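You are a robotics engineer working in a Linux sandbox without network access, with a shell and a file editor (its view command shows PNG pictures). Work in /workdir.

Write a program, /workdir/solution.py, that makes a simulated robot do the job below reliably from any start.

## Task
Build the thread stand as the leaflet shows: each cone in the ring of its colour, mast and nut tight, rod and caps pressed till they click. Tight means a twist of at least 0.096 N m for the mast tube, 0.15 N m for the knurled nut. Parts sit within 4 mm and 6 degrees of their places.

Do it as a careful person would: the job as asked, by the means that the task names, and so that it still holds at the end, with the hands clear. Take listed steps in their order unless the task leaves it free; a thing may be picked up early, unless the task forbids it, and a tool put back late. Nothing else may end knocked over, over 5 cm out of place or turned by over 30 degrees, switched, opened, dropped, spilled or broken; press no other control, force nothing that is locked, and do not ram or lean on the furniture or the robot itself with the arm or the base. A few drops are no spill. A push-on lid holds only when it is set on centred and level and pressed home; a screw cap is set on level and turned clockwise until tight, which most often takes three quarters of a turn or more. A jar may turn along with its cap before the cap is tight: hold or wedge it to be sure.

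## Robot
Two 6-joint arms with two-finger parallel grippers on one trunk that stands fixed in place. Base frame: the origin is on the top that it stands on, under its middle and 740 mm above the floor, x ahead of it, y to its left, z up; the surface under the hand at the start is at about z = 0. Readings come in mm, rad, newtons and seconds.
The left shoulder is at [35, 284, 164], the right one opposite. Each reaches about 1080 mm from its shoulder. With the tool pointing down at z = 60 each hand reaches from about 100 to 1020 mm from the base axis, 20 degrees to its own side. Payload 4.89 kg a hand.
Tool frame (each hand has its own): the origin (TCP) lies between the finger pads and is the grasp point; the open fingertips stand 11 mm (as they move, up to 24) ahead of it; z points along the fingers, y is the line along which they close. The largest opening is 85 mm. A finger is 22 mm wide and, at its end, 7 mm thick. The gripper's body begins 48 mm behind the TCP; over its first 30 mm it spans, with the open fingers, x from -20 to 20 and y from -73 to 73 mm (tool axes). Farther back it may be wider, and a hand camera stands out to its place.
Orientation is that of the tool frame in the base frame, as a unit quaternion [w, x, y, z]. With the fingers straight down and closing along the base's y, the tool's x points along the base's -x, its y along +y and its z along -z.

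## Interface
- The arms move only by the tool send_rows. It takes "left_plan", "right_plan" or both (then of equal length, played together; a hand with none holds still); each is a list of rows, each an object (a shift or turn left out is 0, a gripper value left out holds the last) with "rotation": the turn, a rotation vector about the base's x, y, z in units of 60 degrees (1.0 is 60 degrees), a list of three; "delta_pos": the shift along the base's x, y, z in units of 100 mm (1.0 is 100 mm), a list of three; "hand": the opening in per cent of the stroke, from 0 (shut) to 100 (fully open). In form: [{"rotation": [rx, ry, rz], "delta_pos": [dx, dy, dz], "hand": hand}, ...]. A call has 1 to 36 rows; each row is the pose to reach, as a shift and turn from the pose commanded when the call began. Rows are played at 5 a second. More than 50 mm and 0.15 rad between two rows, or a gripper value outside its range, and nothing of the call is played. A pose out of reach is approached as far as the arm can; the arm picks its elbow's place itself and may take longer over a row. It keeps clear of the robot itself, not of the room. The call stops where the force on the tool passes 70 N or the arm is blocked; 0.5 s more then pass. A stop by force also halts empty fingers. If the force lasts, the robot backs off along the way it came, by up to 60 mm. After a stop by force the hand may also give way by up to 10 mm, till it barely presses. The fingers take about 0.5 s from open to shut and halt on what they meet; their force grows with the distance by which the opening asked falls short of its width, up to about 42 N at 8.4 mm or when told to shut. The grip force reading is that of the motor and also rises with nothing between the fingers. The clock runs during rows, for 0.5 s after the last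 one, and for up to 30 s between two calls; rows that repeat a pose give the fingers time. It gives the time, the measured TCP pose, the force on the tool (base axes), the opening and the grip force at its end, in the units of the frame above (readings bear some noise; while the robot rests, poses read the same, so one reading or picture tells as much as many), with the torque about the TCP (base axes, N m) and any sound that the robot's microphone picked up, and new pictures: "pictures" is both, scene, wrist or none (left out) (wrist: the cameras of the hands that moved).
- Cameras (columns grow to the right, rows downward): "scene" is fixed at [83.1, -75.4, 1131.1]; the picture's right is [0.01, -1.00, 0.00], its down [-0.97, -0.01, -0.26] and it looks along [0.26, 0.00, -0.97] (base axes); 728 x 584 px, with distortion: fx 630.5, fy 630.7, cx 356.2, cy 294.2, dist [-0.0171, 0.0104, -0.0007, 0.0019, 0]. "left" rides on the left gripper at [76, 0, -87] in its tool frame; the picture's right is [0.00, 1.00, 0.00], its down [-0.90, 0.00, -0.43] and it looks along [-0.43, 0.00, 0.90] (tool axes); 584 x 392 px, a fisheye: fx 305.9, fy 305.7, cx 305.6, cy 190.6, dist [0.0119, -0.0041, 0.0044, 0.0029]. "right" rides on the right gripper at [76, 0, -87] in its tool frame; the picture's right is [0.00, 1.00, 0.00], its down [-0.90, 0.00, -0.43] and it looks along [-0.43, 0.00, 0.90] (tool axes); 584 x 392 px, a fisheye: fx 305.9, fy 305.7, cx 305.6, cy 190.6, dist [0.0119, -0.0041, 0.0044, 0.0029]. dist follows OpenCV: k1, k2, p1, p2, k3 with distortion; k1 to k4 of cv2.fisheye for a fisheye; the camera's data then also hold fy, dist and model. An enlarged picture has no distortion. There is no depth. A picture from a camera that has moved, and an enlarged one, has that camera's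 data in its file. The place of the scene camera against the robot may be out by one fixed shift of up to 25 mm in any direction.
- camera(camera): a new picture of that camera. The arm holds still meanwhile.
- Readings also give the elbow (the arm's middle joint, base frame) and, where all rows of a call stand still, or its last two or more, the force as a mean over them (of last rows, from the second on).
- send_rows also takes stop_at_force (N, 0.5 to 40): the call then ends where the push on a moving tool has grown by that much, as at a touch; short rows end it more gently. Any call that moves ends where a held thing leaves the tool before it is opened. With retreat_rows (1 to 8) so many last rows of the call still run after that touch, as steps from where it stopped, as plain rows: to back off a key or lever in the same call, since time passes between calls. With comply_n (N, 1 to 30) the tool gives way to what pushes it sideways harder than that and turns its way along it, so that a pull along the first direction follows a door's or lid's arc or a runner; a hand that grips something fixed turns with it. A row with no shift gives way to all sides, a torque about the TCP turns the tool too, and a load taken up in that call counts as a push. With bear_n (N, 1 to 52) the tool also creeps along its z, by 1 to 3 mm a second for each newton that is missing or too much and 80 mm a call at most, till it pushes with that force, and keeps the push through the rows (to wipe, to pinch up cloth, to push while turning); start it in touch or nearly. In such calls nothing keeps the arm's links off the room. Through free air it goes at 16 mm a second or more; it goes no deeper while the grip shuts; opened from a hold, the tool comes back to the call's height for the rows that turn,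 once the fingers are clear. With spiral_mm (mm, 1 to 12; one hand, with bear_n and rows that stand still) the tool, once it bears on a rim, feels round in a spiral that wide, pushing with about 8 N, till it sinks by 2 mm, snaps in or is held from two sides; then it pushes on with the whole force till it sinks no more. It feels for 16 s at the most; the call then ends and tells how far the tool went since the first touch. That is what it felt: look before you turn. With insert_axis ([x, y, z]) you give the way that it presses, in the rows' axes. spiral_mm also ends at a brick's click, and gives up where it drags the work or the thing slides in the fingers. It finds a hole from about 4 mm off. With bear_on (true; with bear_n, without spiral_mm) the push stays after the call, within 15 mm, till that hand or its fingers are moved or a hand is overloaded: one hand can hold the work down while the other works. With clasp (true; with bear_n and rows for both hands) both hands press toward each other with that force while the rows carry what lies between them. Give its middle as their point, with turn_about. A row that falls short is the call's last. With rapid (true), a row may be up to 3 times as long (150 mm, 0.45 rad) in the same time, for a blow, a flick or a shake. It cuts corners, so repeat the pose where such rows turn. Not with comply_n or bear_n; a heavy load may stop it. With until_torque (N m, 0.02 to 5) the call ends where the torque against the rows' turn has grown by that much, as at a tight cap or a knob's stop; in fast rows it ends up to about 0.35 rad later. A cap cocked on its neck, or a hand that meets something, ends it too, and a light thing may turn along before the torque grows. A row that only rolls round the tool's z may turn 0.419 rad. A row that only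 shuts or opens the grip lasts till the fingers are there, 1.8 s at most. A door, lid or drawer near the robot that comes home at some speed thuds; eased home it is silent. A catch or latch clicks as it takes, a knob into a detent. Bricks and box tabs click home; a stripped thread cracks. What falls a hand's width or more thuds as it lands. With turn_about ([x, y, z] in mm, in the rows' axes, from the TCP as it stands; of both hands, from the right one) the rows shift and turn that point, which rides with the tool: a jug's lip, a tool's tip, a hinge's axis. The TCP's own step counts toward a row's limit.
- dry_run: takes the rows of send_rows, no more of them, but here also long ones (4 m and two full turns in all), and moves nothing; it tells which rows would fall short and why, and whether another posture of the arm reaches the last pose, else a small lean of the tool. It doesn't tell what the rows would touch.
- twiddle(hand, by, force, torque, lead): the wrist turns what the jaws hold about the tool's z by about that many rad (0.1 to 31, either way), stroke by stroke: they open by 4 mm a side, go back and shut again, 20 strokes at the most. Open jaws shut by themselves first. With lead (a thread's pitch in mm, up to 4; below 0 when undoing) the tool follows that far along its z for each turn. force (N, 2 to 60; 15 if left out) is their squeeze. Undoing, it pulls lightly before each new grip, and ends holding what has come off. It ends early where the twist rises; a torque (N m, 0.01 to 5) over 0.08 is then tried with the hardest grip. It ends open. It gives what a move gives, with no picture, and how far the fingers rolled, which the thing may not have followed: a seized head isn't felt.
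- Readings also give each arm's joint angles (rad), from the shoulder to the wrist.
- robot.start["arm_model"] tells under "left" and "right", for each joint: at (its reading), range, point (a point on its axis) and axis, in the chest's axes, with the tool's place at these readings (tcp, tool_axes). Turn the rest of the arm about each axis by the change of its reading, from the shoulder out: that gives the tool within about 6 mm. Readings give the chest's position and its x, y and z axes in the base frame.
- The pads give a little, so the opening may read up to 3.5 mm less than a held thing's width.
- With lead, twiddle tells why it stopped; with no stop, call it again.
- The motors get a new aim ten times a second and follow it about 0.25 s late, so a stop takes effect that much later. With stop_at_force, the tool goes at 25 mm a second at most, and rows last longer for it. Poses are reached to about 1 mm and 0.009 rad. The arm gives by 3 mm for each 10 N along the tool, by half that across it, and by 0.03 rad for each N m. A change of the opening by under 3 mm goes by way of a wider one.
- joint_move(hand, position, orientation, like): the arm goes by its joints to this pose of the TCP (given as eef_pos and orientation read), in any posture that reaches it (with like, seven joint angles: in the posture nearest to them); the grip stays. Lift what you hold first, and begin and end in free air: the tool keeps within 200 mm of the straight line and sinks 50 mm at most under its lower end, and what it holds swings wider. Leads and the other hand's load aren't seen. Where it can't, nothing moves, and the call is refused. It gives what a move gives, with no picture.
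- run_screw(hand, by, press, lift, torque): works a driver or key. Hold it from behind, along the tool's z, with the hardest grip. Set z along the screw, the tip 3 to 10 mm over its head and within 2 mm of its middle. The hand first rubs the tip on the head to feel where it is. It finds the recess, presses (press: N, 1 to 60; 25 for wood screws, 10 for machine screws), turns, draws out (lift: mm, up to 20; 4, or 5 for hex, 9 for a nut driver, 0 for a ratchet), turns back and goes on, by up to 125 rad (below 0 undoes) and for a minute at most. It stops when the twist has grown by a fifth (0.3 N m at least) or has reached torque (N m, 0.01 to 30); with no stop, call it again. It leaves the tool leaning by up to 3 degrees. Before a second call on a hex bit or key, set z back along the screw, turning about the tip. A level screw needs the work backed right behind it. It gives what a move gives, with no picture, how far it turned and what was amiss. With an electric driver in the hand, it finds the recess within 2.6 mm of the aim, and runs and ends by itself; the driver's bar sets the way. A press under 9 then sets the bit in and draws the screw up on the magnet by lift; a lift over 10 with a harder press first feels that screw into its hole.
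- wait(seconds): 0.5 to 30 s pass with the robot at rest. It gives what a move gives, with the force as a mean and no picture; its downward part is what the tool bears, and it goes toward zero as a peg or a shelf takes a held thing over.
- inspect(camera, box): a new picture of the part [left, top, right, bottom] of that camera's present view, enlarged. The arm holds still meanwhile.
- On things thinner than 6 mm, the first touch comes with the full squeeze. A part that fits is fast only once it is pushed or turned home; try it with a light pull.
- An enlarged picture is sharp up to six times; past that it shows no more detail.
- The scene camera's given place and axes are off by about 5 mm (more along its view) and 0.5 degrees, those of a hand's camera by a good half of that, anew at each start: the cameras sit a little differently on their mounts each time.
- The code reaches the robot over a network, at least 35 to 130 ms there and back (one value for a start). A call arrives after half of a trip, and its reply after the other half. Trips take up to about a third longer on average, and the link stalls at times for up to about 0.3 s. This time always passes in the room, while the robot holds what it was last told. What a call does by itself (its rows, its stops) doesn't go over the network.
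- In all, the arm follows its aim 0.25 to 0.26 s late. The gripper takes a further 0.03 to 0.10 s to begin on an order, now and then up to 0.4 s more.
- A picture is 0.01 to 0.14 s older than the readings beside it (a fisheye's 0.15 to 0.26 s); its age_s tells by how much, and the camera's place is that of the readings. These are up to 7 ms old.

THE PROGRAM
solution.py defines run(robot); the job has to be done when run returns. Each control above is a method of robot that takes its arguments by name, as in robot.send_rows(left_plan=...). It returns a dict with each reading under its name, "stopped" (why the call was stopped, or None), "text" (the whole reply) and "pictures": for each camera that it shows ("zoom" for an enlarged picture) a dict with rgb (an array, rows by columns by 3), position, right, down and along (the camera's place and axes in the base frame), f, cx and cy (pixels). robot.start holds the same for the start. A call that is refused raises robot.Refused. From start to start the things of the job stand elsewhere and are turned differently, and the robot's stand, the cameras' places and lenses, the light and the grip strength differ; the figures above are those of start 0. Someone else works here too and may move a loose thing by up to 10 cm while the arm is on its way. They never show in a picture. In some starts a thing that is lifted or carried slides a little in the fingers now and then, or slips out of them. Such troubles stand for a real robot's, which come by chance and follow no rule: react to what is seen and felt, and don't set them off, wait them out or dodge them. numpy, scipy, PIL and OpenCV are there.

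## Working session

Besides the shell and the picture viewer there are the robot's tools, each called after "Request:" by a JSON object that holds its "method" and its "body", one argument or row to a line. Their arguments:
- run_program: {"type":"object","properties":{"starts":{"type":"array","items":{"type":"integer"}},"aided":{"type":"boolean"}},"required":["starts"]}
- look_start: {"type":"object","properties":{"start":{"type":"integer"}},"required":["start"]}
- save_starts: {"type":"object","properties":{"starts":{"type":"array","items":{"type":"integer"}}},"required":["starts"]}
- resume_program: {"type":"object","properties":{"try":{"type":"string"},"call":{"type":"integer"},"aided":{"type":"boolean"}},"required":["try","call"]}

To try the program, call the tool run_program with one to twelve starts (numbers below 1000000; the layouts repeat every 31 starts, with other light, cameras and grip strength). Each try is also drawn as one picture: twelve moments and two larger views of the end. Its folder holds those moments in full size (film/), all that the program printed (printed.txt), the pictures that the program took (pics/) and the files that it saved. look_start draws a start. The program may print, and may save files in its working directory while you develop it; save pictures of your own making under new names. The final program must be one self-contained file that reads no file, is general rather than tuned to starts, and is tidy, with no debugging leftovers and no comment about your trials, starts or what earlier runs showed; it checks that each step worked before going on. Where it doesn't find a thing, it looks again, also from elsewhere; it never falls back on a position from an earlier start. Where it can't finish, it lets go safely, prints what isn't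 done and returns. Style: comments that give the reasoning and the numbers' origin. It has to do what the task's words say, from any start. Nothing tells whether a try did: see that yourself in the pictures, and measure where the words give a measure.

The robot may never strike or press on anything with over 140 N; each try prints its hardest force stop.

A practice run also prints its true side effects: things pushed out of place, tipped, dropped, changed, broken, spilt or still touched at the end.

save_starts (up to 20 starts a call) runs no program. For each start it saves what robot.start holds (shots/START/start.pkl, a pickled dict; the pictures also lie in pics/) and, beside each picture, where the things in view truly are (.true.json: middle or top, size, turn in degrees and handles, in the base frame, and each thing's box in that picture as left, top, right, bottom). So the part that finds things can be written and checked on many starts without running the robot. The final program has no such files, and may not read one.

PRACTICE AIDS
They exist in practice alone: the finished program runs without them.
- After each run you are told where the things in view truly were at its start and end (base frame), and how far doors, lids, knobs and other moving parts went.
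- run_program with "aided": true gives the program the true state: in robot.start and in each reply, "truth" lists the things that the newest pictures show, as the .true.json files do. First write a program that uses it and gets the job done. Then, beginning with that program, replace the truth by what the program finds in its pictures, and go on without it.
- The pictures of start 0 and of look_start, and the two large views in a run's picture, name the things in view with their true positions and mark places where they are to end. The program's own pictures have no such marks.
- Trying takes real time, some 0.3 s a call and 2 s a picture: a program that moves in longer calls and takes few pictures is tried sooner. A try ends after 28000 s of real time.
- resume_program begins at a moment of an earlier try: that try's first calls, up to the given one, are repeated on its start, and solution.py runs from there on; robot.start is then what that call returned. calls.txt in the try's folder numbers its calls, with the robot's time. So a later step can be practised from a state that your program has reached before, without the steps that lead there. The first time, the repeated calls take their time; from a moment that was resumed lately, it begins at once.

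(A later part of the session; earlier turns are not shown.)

Request:
{"method": "run_program", "body": {
  "starts": [96,99,105,110],
  "aided": true
}}

```text
start 96: the program ran to its end; ended at 2367 s after 1193 calls; force stops 0; side effects: none; picture: runs/026_start96/film.png
truly, at the start (base frame, mm): thread stand base middle [402.0, 142.0, 71.0], turned -97.0 degrees; felt pad middle [609.0, 507.0, 6.0], turned -152.0 degrees; cone holder middle [561.0, -135.0, 19.0], turned -77.0 degrees; thread cone middle [318.0, 661.0, 50.0], turned -171.0 degrees; felt pad middle [211.0, 413.0, 12.0], turned 64.0 degrees; cone holder middle [309.0, -46.0, 27.0], turned -166.0 degrees; thread cone middle [463.0, 530.0, 58.0], turned 69.0 degrees; felt pad middle [438.0, 630.0, 6.0], turned -136.0 degrees; cone holder middle [478.0, -366.0, 19.0], turned -103.0 degrees; thread cone middle [322.0, 490.0, 58.0], turned -135.0 degrees; felt pad middle [503.0, 405.0, 14.0], turned -145.0 degrees; cone holder middle [441.0, -29.0, 27.0], turned -121.0 degrees; thread cone middle [414.0, 302.0, 58.0], turned -120.0 degrees; thread guide middle [150.0, 37.0, 8.0], turned 89.0 degrees; spool cap middle [169.0, -248.0, 9.0], turned 85.0 degrees; spool cap middle [389.0, -301.0, 17.0], turned 28.0 degrees
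truly, at the end (base frame, mm): thread stand base middle [402.0, 142.0, 71.0], turned -98.0 degrees; felt pad middle [609.0, 507.0, 6.0], turned -152.0 degrees; cone holder middle [561.0, -135.0, 19.0], turned -77.0 degrees; thread cone middle [306.0, 642.0, 50.0], turned -50.0 degrees; felt pad middle [211.0, 413.0, 12.0], turned 64.0 degrees; cone holder middle [308.0, -48.0, 27.0], turned -157.0 degrees; thread cone middle [463.0, 530.0, 58.0], turned 69.0 degrees; felt pad middle [426.0, 643.0, 6.0], turned -136.0 degrees; cone holder middle [577.0, -380.0, 19.0], turned -90.0 degrees; thread cone middle [322.0, 490.0, 58.0], turned -135.0 degrees; felt pad middle [503.0, 405.0, 14.0], turned -145.0 degrees; cone holder middle [427.0, -78.0, 27.0], turned -157.0 degrees; thread cone middle [413.0, 302.0, 58.0], turned -121.0 degrees; thread guide middle [147.0, 39.0, 8.0], turned 94.0 degrees; spool cap middle [332.0, 63.0, 25.0], turned -53.0 degrees; spool cap middle [389.0, -300.0, 17.0], turned 28.0 degrees

start 99: the program ran to its end; ended at 2403 s after 1365 calls; force stops 0; side effects: none; picture: runs/026_start99/film.png
truly, at the start (base frame, mm): thread stand base middle [223.0, 24.0, 71.0], turned -179.0 degrees; felt pad middle [640.0, 308.0, 6.0], turned 145.0 degrees; cone holder middle [210.0, 154.0, 19.0], turned -90.0 degrees; thread cone middle [251.0, 519.0, 50.0], turned -54.0 degrees; felt pad middle [344.0, 180.0, 14.0], turned 100.0 degrees; cone holder middle [390.0, -456.0, 19.0], turned 18.0 degrees; thread cone middle [271.0, 407.0, 58.0], turned 47.0 degrees; felt pad middle [186.0, 334.0, 6.0], turned 166.0 degrees; cone holder middle [404.0, -369.0, 27.0], turned -178.0 degrees; thread cone middle [408.0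, 387.0, 58.0], turned 167.0 degrees; felt pad middle [240.0, 254.0, 14.0], turned -87.0 degrees; cone holder middle [645.0, -271.0, 19.0], turned -51.0 degrees; thread cone middle [637.0, 444.0, 50.0], turned -171.0 degrees; thread guide middle [382.0, -252.0, 16.0], turned 96.0 degrees; spool cap middle [519.0, -237.0, 15.0], turned -153.0 degrees; spool cap middle [429.0, -142.0, 17.0], turned 68.0 degrees
truly, at the end (base frame, mm): thread stand base middle [224.0, 23.0, 71.0], turned -179.0 degrees; felt pad middle [640.0, 308.0, 6.0], turned 145.0 degrees; cone holder middle [413.0, 23.0, 19.0], turned 16.0 degrees; thread cone middle [426.0, 541.0, 50.0], turned -17.0 degrees; felt pad middle [427.0, 120.0, 6.0], turned 89.0 degrees; cone holder middle [390.0, -456.0, 19.0], turned 18.0 degrees; thread cone middle [270.0, 414.0, 58.0], turned 59.0 degrees; felt pad middle [186.0, 334.0, 6.0], turned 166.0 degrees; cone holder middle [404.0, -369.0, 27.0], turned -178.0 degrees; thread cone middle [410.0, 386.0, 58.0], turned 168.0 degrees; felt pad middle [240.0, 254.0, 14.0], turned -87.0 degrees; cone holder middle [590.0, -194.0, 21.0], turned -44.0 degrees; thread cone middle [637.0, 444.0, 50.0], turned -171.0 degrees; thread guide middle [382.0, -252.0, 16.0], turned 96.0 degrees; spool cap middle [517.0, -481.0, 9.0], turned -159.0 degrees; spool cap middle [277.0, -150.0, 17.0], turned 1.0 degrees

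start 105: the program ran to its end; ended at 2480 s after 1237 calls; force stops 0; side effects: stand cap0 is still touched; picture: runs/026_start105/film.png
truly, at the start (base frame, mm): thread stand base middle [356.0, 47.0, 71.0], turned 169.0 degrees; felt pad middle [263.0, 425.0, 14.0], turned -134.0 degrees; cone holder middle [370.0, -98.0, 23.0], turned -2.0 degrees; thread cone middle [422.0, 403.0, 58.0], turned -4.0 degrees; felt pad middle [291.0, 213.0, 14.0], turned -139.0 degrees; cone holder middle [649.0, -370.0, 19.0], turned 81.0 degrees; thread cone middle [175.0, 501.0, 50.0], turned 175.0 degrees; felt pad middle [215.0, 332.0, 12.0], turned -10.0 degrees; cone holder middle [375.0, -305.0, 27.0], turned 106.0 degrees; thread cone middle [150.0, 237.0, 50.0], turned 75.0 degrees; felt pad middle [569.0, 470.0, 6.0], turned 65.0 degrees; cone holder middle [345.0, -404.0, 27.0], turned 128.0 degrees; thread cone middle [557.0, 378.0, 50.0], turned 175.0 degrees; thread guide middle [360.0, -197.0, 16.0], turned -90.0 degrees; spool cap middle [168.0, 19.0, 9.0], turned 1.0 degrees; spool cap middle [229.0, -391.0, 17.0], turned -1.0 degrees
truly, at the end (base frame, mm): thread stand base middle [356.0, 47.0, 71.0], turned 169.0 degrees; felt pad middle [263.0, 425.0, 14.0], turned -134.0 degrees; cone holder middle [370.0, -98.0, 23.0], turned -2.0 degrees; thread cone middle [422.0, 403.0, 58.0], turned -4.0 degrees; felt pad middle [291.0, 213.0, 14.0], turned -139.0 degrees; cone holder middle [709.0, -137.0, 22.0], turned 100.0 degrees; thread cone middle [175.0, 501.0, 50.0], turned 175.0 degrees; felt pad middle [215.0, 332.0, 12.0], turned -10.0 degrees; cone holder middle [375.0, -305.0, 27.0], turned 106.0 degrees; thread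 cone middle [159.0, 150.0, 50.0], turned 101.0 degrees; felt pad middle [569.0, 470.0, 6.0], turned 65.0 degrees; cone holder middle [429.0, -479.0, 19.0], turned 135.0 degrees; thread cone middle [557.0, 378.0, 50.0], turned 175.0 degrees; thread guide middle [360.0, -197.0, 16.0], turned -91.0 degrees; spool cap middle [325.0, -12.0, 127.0], turned -88.0 degrees; spool cap middle [229.0, -391.0, 17.0], turned -1.0 degrees

start 110: the program ran to its end; ended at 2156 s after 1176 calls; force stops 0; side effects: stand cap2 is still touched; picture: runs/026_start110/film.png
truly, at the start (base frame, mm): thread stand base middle [383.0, 131.0, 71.0], turned -145.0 degrees; felt pad middle [334.0, 410.0, 14.0], turned -122.0 degrees; cone holder middle [347.0, -49.0, 27.0], turned 90.0 degrees; thread cone middle [418.0, 511.0, 58.0], turned -178.0 degrees; felt pad middle [332.0, 501.0, 14.0], turned 52.0 degrees; cone holder middle [361.0, -276.0, 27.0], turned 74.0 degrees; thread cone middle [567.0, 404.0, 50.0], turned -47.0 degrees; felt pad middle [240.0, 549.0, 14.0], turned 131.0 degrees; cone holder middle [133.0, -289.0, 19.0], turned 51.0 degrees; thread cone middle [157.0, 269.0, 50.0], turned 170.0 degrees; felt pad middle [240.0, 437.0, 14.0], turned 63.0 degrees; cone holder middle [564.0, -167.0, 19.0], turned 51.0 degrees; thread cone middle [581.0, 592.0, 50.0], turned -180.0 degrees; thread guide middle [447.0, -88.0, 16.0], turned 90.0 degrees; spool cap middle [246.0, -209.0, 17.0], turned -144.0 degrees; spool cap middle [106.0, 30.0, 9.0], turned 123.0 degrees
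truly, at the end (base frame, mm): thread stand base middle [383.0, 131.0, 71.0], turned -144.0 degrees; felt pad middle [334.0, 410.0, 14.0], turned -122.0 degrees; cone holder middle [346.0, -49.0, 27.0], turned 89.0 degrees; thread cone middle [458.0, 492.0, 58.0], turned -165.0 degrees; felt pad middle [332.0, 501.0, 14.0], turned 52.0 degrees; cone holder middle [371.0, -169.0, 27.0], turned -45.0 degrees; thread cone middle [567.0, 404.0, 50.0], turned -47.0 degrees; felt pad middle [429.0, 371.0, 14.0], turned 102.0 degrees; cone holder middle [133.0, -289.0, 19.0], turned 51.0 degrees; thread cone middle [219.0, 42.0, 50.0], turned 168.0 degrees; felt pad middle [240.0, 437.0, 14.0], turned 63.0 degrees; cone holder middle [578.0, -348.0, 19.0], turned 68.0 degrees; thread cone middle [581.0, 592.0, 50.0], turned -180.0 degrees; thread guide middle [160.0, -78.0, 8.0], turned 112.0 degrees; spool cap middle [246.0, -209.0, 17.0], turned -144.0 degrees; spool cap middle [106.0, 30.0, 9.0], turned 123.0 degrees
```

```bash
cd /workdir; for d in runs/026_*; do echo "== $d"; grep -E 'RESULT|CRASH|Error|END|^setback|STOPPED send' $d/out.txt | sed -E 's/^\[([0-9]+) [0-9]+s\]/\1/; s/^setback: (the )?//; s/RESULT //' | cut -c1-60 | uniq -c | sed 's/^ *1 //; s/^ *//' | tr '\n' '|'; echo; done
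```

```text
== runs/026_start105
yellow cone has moved between two pictures|274 mast seated 1|349 nut ok 0|379 nut ok 0|542 holder ok 0|699 holder ok 0|832 holder ok 0|915 rod ok 0|976 rod seated 0|1026 cap ok 0|1092 cap ok 0|1120 cap ok 0|1148 cap ok 0|1237 cap ok 0|1237 END wall 3065 cpu 963|
== runs/026_start110
205 mast seated 0|295 nut ok 0|321 STOPPED send_rows stopped in row 7 (left hand): the held|nut slipped out of the fingers|345 nut ok 1|399 red cone ok 0|453 pad ok 0|2 rod has moved between two pictures|fingers shut to 12 mm, not on the rod|rod is no longer where it was|3 right hand cannot get at the rod|no hand can get at the rod|rod has moved between two pictures|682 rod FAILED nine attempts failed|848 holder ok 0|no seating|940 holder ok 1|967 holder ok 0|fingers shut to 0 mm, not on the cap|cap slipped out of the fingers|1060 cap ok 1|1089 cap ok 0|1118 cap ok 0|1147 cap ok 0|1176 cap ok 0|1176 END wall 2713 cpu 898|
== runs/026_start96
264 mast seated 0|fingers shut to 1 mm, not on the rod|left hand cannot get at the rod|no hand can get at the rod|3 rod is no longer where it was|fingers shut to 4 mm, not on the rod|fingers shut to 0 mm, not on the rod|fingers shut to 3 mm, not on the rod|490 rod FAILED nine attempts failed|red cone has moved between two pictures|549 red cone ok 0|605 pad ok 0|667 holder ok 0|696 holder ok 0|726 holder ok 0|784 nut ok 0|838 nut ok 0|896 cap ok 0|954 cap ok 0|981 cap ok 0|1009 cap ok 0|cap does not come to lie so that it can be fitted|2 right camera finds no viewpoint|1193 CRASH Traceback (most recent call last):|raise RuntimeError('dev limit')|RuntimeError: dev limit|1193 END wall 3409 cpu 1443|
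== runs/026_start99
288 mast seated 0|no hand can get at the holder|370 holder ok 1|no hand can get at the holder|471 holder ok 1|510 holder ok 0|571 nut ok 0|nut slipped out of the fingers|679 nut ok 1|736 cap ok 0|no hand can get at the cap|770 cap ok 1|882 cap ok 0|913 cap ok 0|940 cap ok 0|996 STOPPED send_rows stopped in row 7 (right hand): the hel|pad slipped out of the fingers|1023 pad ok 1|1115 STOPPED send_rows stopped in row 7 (left hand): the hel|red cone slipped out of the fingers|1140 red cone ok 1|rod slipped out of the fingers|1223 STOPPED send_rows stopped in row 7 (left hand): the hel|rod slipped out of the fingers|1252 rod ok 2|1274 STOPPED send_rows stopped in row 7 (left hand): the hel|teal cone slipped out of the fingers|1365 rod seated 1|1365 END wall 3117 cpu 946|
```

```bash
cd /workdir; cat dev/build.sh; cat dev/p/p9_dev.py; wc -l dev/p/*
```

```text
#!/bin/bash
# usage: dev/build.sh [final]
cd /workdir
if [ "$1" = final ]; then cat dev/p/p[0-8]*.py > solution.py; else cat dev/p/p[0-9]*.py > solution.py; fi
cat dev/p/p[0-8]*.py > /tmp/lint_me.py; python3 dev/lint.py /tmp/lint_me.py | grep -v 'self in top'


# ======================= development hooks (not part of the final program) =======================
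import sys as _sys, pickle as _pickle, time as _time, traceback as _tb
_run = run
_MAX_SETBACKS, _MAX_WALL = 18, 4500
_G = {'n': 0, 't': 0.0, 'truth': None, 'b': None}


def _log(*a):
    print(f"[{_G['n']} {_G['t']:.0f}s]", *a)


def _r(x, d=1):
    return np.round(np.asarray(x, float), d).tolist()


class _Rec:
    def __init__(self, robot):
        self._robot, self.start, self.Refused = robot, robot.start, robot.Refused
        self._f = open('calls.pkl', 'wb')

    def __getattr__(self, name):
        def call(**k):
            _G['n'] += 1
            reply = getattr(self._robot, name)(**k)
            _G['t'] = reply.get('time', _G['t']) or _G['t']
            if name in ('camera', 'inspect'):
                _G['truth'] = reply.get('truth')
            if reply.get('heard'):
                _log('HEARD', reply['heard'], 'Fz', reply['left_ft_force'][2], reply['right_ft_force'][2])
            if reply.get('stopped') and 'stop_at_force' not in k:
                _log('STOPPED', name, reply['stopped'][:150])
            if name == 'twiddle':
                h = k['hand']
                _log('twiddle', {q: reply.get(q) for q in ('fingers rolled', 'strokes')}, 'z', reply[h + '_eef_pos'][2], 'M', reply[h + '_moment'])
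            _pickle.dump((_G['n'], name, k, {q: v for q, v in reply.items() if q not in ('pictures', 'truth')}), self._f)
            self._f.flush()
            return reply
        return call


def _wrap(owner, name, after):
    inner = owner[name] if isinstance(owner, dict) else getattr(owner, name)

    def outer(*a, **k):
        pre = _G['b'] and {h.name: h.hold for h in _G['b'].hands}, _G['b'] and _G['b'].stand and _G['b'].stand.pose
        t0 = _time.process_time()
        result = inner(*a, **k)
        _G['pre'] = pre
        try:
            text = after(result, *a, **k)
        except Exception:
            text = 'LOGERR ' + _tb.format_exc()[-200:]
        if text is not None:
            cpu = _time.process_time() - t0
            _log(name, text, f'(cpu {cpu:.0f})' if cpu > 4 else '')
        return result
    if isinstance(owner, dict):
        owner[name] = outer
    else:
        setattr(owner, name, outer)


def _tilt(pose):
    return round(float(np.degrees(np.arccos(np.clip(pose[2, 2], -1, 1)))))


def _p(part):
    return part and f'{part.kind.name}{_r(part.middle, 0)} t{_tilt(part.pose)} m{part.merit:.2f}'.replace('.0,', ',').replace('.0]', ']')


def _snap(view, hand, points=None):
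    b = _G['b']
    _pickle.dump(dict(n=_G['n'], hand=hand.name, by=[f.name for f in _tb.extract_stack() if f.name not in ('outer', '_snap')][-3:],
                      view={k: v for k, v in view.__dict__.items() if k != 'rgb'}, readings=dict(hand.readings, pictures=None),
                      hands={h.name: dict(aim=h.aim, correction=h.correction, calibrated=h.calibrated, held=h.held and h.held.name, hold=h.hold, width=h.width, mount=h.mount) for h in b.hands},
                      bench=b.bench and dict(middle=b.bench.middle), stand=b.stand and (b.stand.pose, b.stand.colours, [(k.name, p) for k, p in b.stand.on_pins]),
                      parts=[(p.kind.name, p.pose, p.merit) for p in b.parts], truth=_G['truth'], to_do=[k.name for k in b.to_do]), _G['f'])
    _G['f'].flush()


_LAYOUTS = {0: (367.0, -70.0, -90.0), 1: (402.0, -149.0, -177.0), 2: (402.0, 148.0, -80.0), 3: (402.0, 142.0, -97.0), 4: (379.0, -157.0, -10.0), 5: (393.0, 58.0, -83.0), 6: (223.0, 24.0, -179.0), 7: (335.0, -14.0, -92.0), 8: (336.0, 63.0, -90.0), 9: (284.0, -74.0, 78.0), 10: (427.0, -160.0, -91.0), 11: (327.0, 121.0, -175.0), 12: (356.0, 47.0, 169.0), 13: (401.0, 42.0, -84.0), 14: (374.0, 118.0, -93.0), 15: (341.0, 121.0, -91.0), 16: (400.0, 123.0, -101.0), 17: (383.0, 131.0, -145.0), 18: (376.0, 46.0, -95.0), 19: (267.0, -67.0, -161.0), 20: (368.0, -176.0, -91.0), 21: (392.0, -171.0, -87.0), 22: (380.0, -145.0, -94.0), 23: (239.0, 16.0, -98.0), 24: (347.0, -63.0, -89.0), 25: (418.0, -73.0, -6.0), 26: (384.0, 13.0, -97.0), 27: (333.0, -177.0, 171.0), 28: (268.0, 190.0, -90.0), 29: (331.0, 38.0, -93.0), 30: (367.0, 142.0, -97.0)}
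_TESTS = {1: ['mast', 'cap'], 2: ['pad', 'rod'], 3: ['pad', 'nut'], 6: ['holder', 'guide'], 11: ['cap', 'rod'], 13: ['guide', 'cone'], 15: ['holder', 'nut', 9],
          22: ['cone', 'cap', 25], 23: ['cap', -11], 25: ['pad', 12], 26: ['mast', 'nut'], 30: ['holder', 'rod']}


def _inject(robot):
    base = [t for t in robot.start.get('truth') or [] if t['name'] == 'thread stand base']
    layout = base and [n for n, v in _LAYOUTS.items() if v == (*base[0]['centre'][:2], base[0]['yaw'])]
    tests = list(_TESTS.get(layout[0], [])) if layout else []
    _log('layout', layout, 'tests', tests)
    play, askew, rng = Hand.play, Builder.askew, np.random.default_rng(int(robot.start['left_eef_pos'][0]))

    def played(h, poses, opening=None, **k):
        word = h.held and h.held.name.split()[-1]
        if word in tests and _sys._getframe(1).f_code.co_name == 'travel' and len(poses) > 5 and (
                word not in ('pad', 'holder', 'cap', 'cone') or rng.random() < 0.4):
            tests.remove(word)
            count = int(rng.integers(3, min(len(poses), 11)))
            rows = h._rows(poses[:count])
            rows[-2]['hand'] = float(min(100, 100 * (h.width + 22) / WIDEST))
            h._call('send_rows', **{h.name + '_plan': rows})
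            h.aim = poses[count - 1]
            _log('TEST DROP', word, _r(h.foot))
            return play(h, h.aim[None], 0)
        return play(h, poses, opening, **k)
    Hand.play = played
    skew = sum(t for t in tests if not isinstance(t, str))
    lower = Builder.lower

    def lowered(b, h):
        lower(b, h)
        if h.held is GUIDE and skew:
            _log('TEST SKEW', skew)
            h.line(turned_about(h.aim, h.foot, about(2, np.radians(skew))))
    Builder.lower = lowered


def run(robot):
    _sys.stdout = open('out.txt', 'w', buffering=1)
    _G['f'] = open('snaps.pkl', 'wb')
    _pickle.dump(robot.start, open('start.pkl', 'wb'))
    g = globals()
    _inject(robot)
    _wrap(Builder, '__init__', lambda r, b, *a: _G.update(b=b))
    _wrap(Hand, 'picture', _snap)
    _wrap(g, 'fit_base', lambda r, v, p, *a, **k: f'{len(v)}v s{r[1]:.2f} d{_r(r[0][:3, 3] - p[:3, 3])}' + (f' at {_r(r[0][:3, 3])} corr {_r(k["calibrate"].correction * [1, 1, 1, 57, 57, 57])}' if k.get('calibrate') else ''))
    _wrap(g, 'find_bench', lambda r, *a: str(r and _r(r.middle)))
    _wrap(g, 'best_fit', lambda r, *a, **k: _G.update(merit=r.merit))
    _wrap(Scout, 'take_in', lambda r, *a, **k: '; '.join(map(_p, r)))
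    _wrap(Scout, 'search', lambda r, b, *a, **k: 'missing ' + str([q.name for q in dict.fromkeys(ORDER) if b.missing(q)]))
    _wrap(Scout, 'pin_down', lambda r, b, p, *a: f'{_p(r)} d{_r(r.middle - p.middle)}')
    _wrap(Scout, 'measure_hold', lambda r, b, h: f"m{_G['merit']:.2f} foot{_r(h.hold[:3, 3])} d{_r(h.hold[:3, 3] - _G['pre'][0][h.name][:3, 3])} axis{_r(57.3 * h.hold[:2, 2])}")
    for _n in ('plan_grasp', 'plan_makeshift'):
      _wrap(Handler, _n, lambda r, b, p, *a: str(r and f'{p.kind.name} {r.hand.name} c{r.cost:.0f} lean{180 - _tilt(r.pose)} open{r.opening:.0f} direct={r.direct}' + ' MAKESHIFT' * r.makeshift))
    _wrap(Handler, 'close_on', lambda r, b, h, p, pose, *a: f'{p.kind.name} w{h.width:.1f} off{_r(h.pose[:3, 3] - pose[:3, 3])} F{_r(h.force)}')
    _wrap(Handler, 'set_down', lambda r, b, h: _p(b.parts[-1]))
    _wrap(Builder, 'measure_pin', lambda r, b, h, place: f'place {place} d{_r(r - b.stand.at(place, SEATS[h.held].pin)[:3, 3])}')
    _wrap(Hand, 'line', lambda r, h, goal, **k: f"F{k['stop_at_force']} {'touch' if r else 'free'} short{_r(h.pose[:3, 3] - goal[:3, 3])} F{_r(h.force)}" + (f' foot z{h.foot[2]:.1f} w{h.opening:.1f}' if h.held else '') if 'stop_at_force' in k else None)
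    _wrap(Builder, 'peck', lambda r, b, h, tool, *a: f'{h.held.name} {r} foot-top{_r(h.pose[:3, 3] - tool[:3, 3])}')
    _wrap(Builder, 'press', lambda r, b, h: str(r))
    _wrap(Hand, 'may_play', lambda r, *a: None if r else 'REFUSED')
    _wrap(Builder, 'screw', lambda r, *a: str(r))
    _wrap(Builder, 'inspect_seat', lambda r, b, h, kind, place: f"{_p(r)} m{_G['merit']:.2f}" + (f' d{_r(r.pose[:3, 3] - b.stand.at(place, SEATS[kind].home)[:3, 3])} yaw{57.3 * turn_of(r.pose[:3, :3] @ b.stand.pose[:3, :3].T)[2]:.1f}' if r else ''))
    t0 = _time.time()
    _recover = Builder.recover

    def recover(b):
        _G['sb'] = _G.get('sb', 0) + 1
        if _G['sb'] > _MAX_SETBACKS or _time.time() - t0 > _MAX_WALL:
            raise RuntimeError('dev limit')
        _recover(b)
    Builder.recover = recover
    try:
        _run(_Rec(robot))
    except Exception:
        _log('CRASH', _tb.format_exc())
    _log(f'END wall {_time.time() - t0:.0f} cpu {_time.process_time():.0f}')
   104 dev/p/p0_head.py
   214 dev/p/p1_arm.py
   205 dev/p/p2a_shapes.py
    49 dev/p/p2b_bench.py
    79 dev/p/p3a_view.py
   134 dev/p/p3b_fit.py
   218 dev/p/p4_find.py
   190 dev/p/p5_hand.py
   242 dev/p/p6_cell.py
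   216 dev/p/p7a_scout.py
   308 dev/p/p7b_handler.py
   348 dev/p/p8_builder.py
   159 dev/p/p9_dev.py
  2466 total
```

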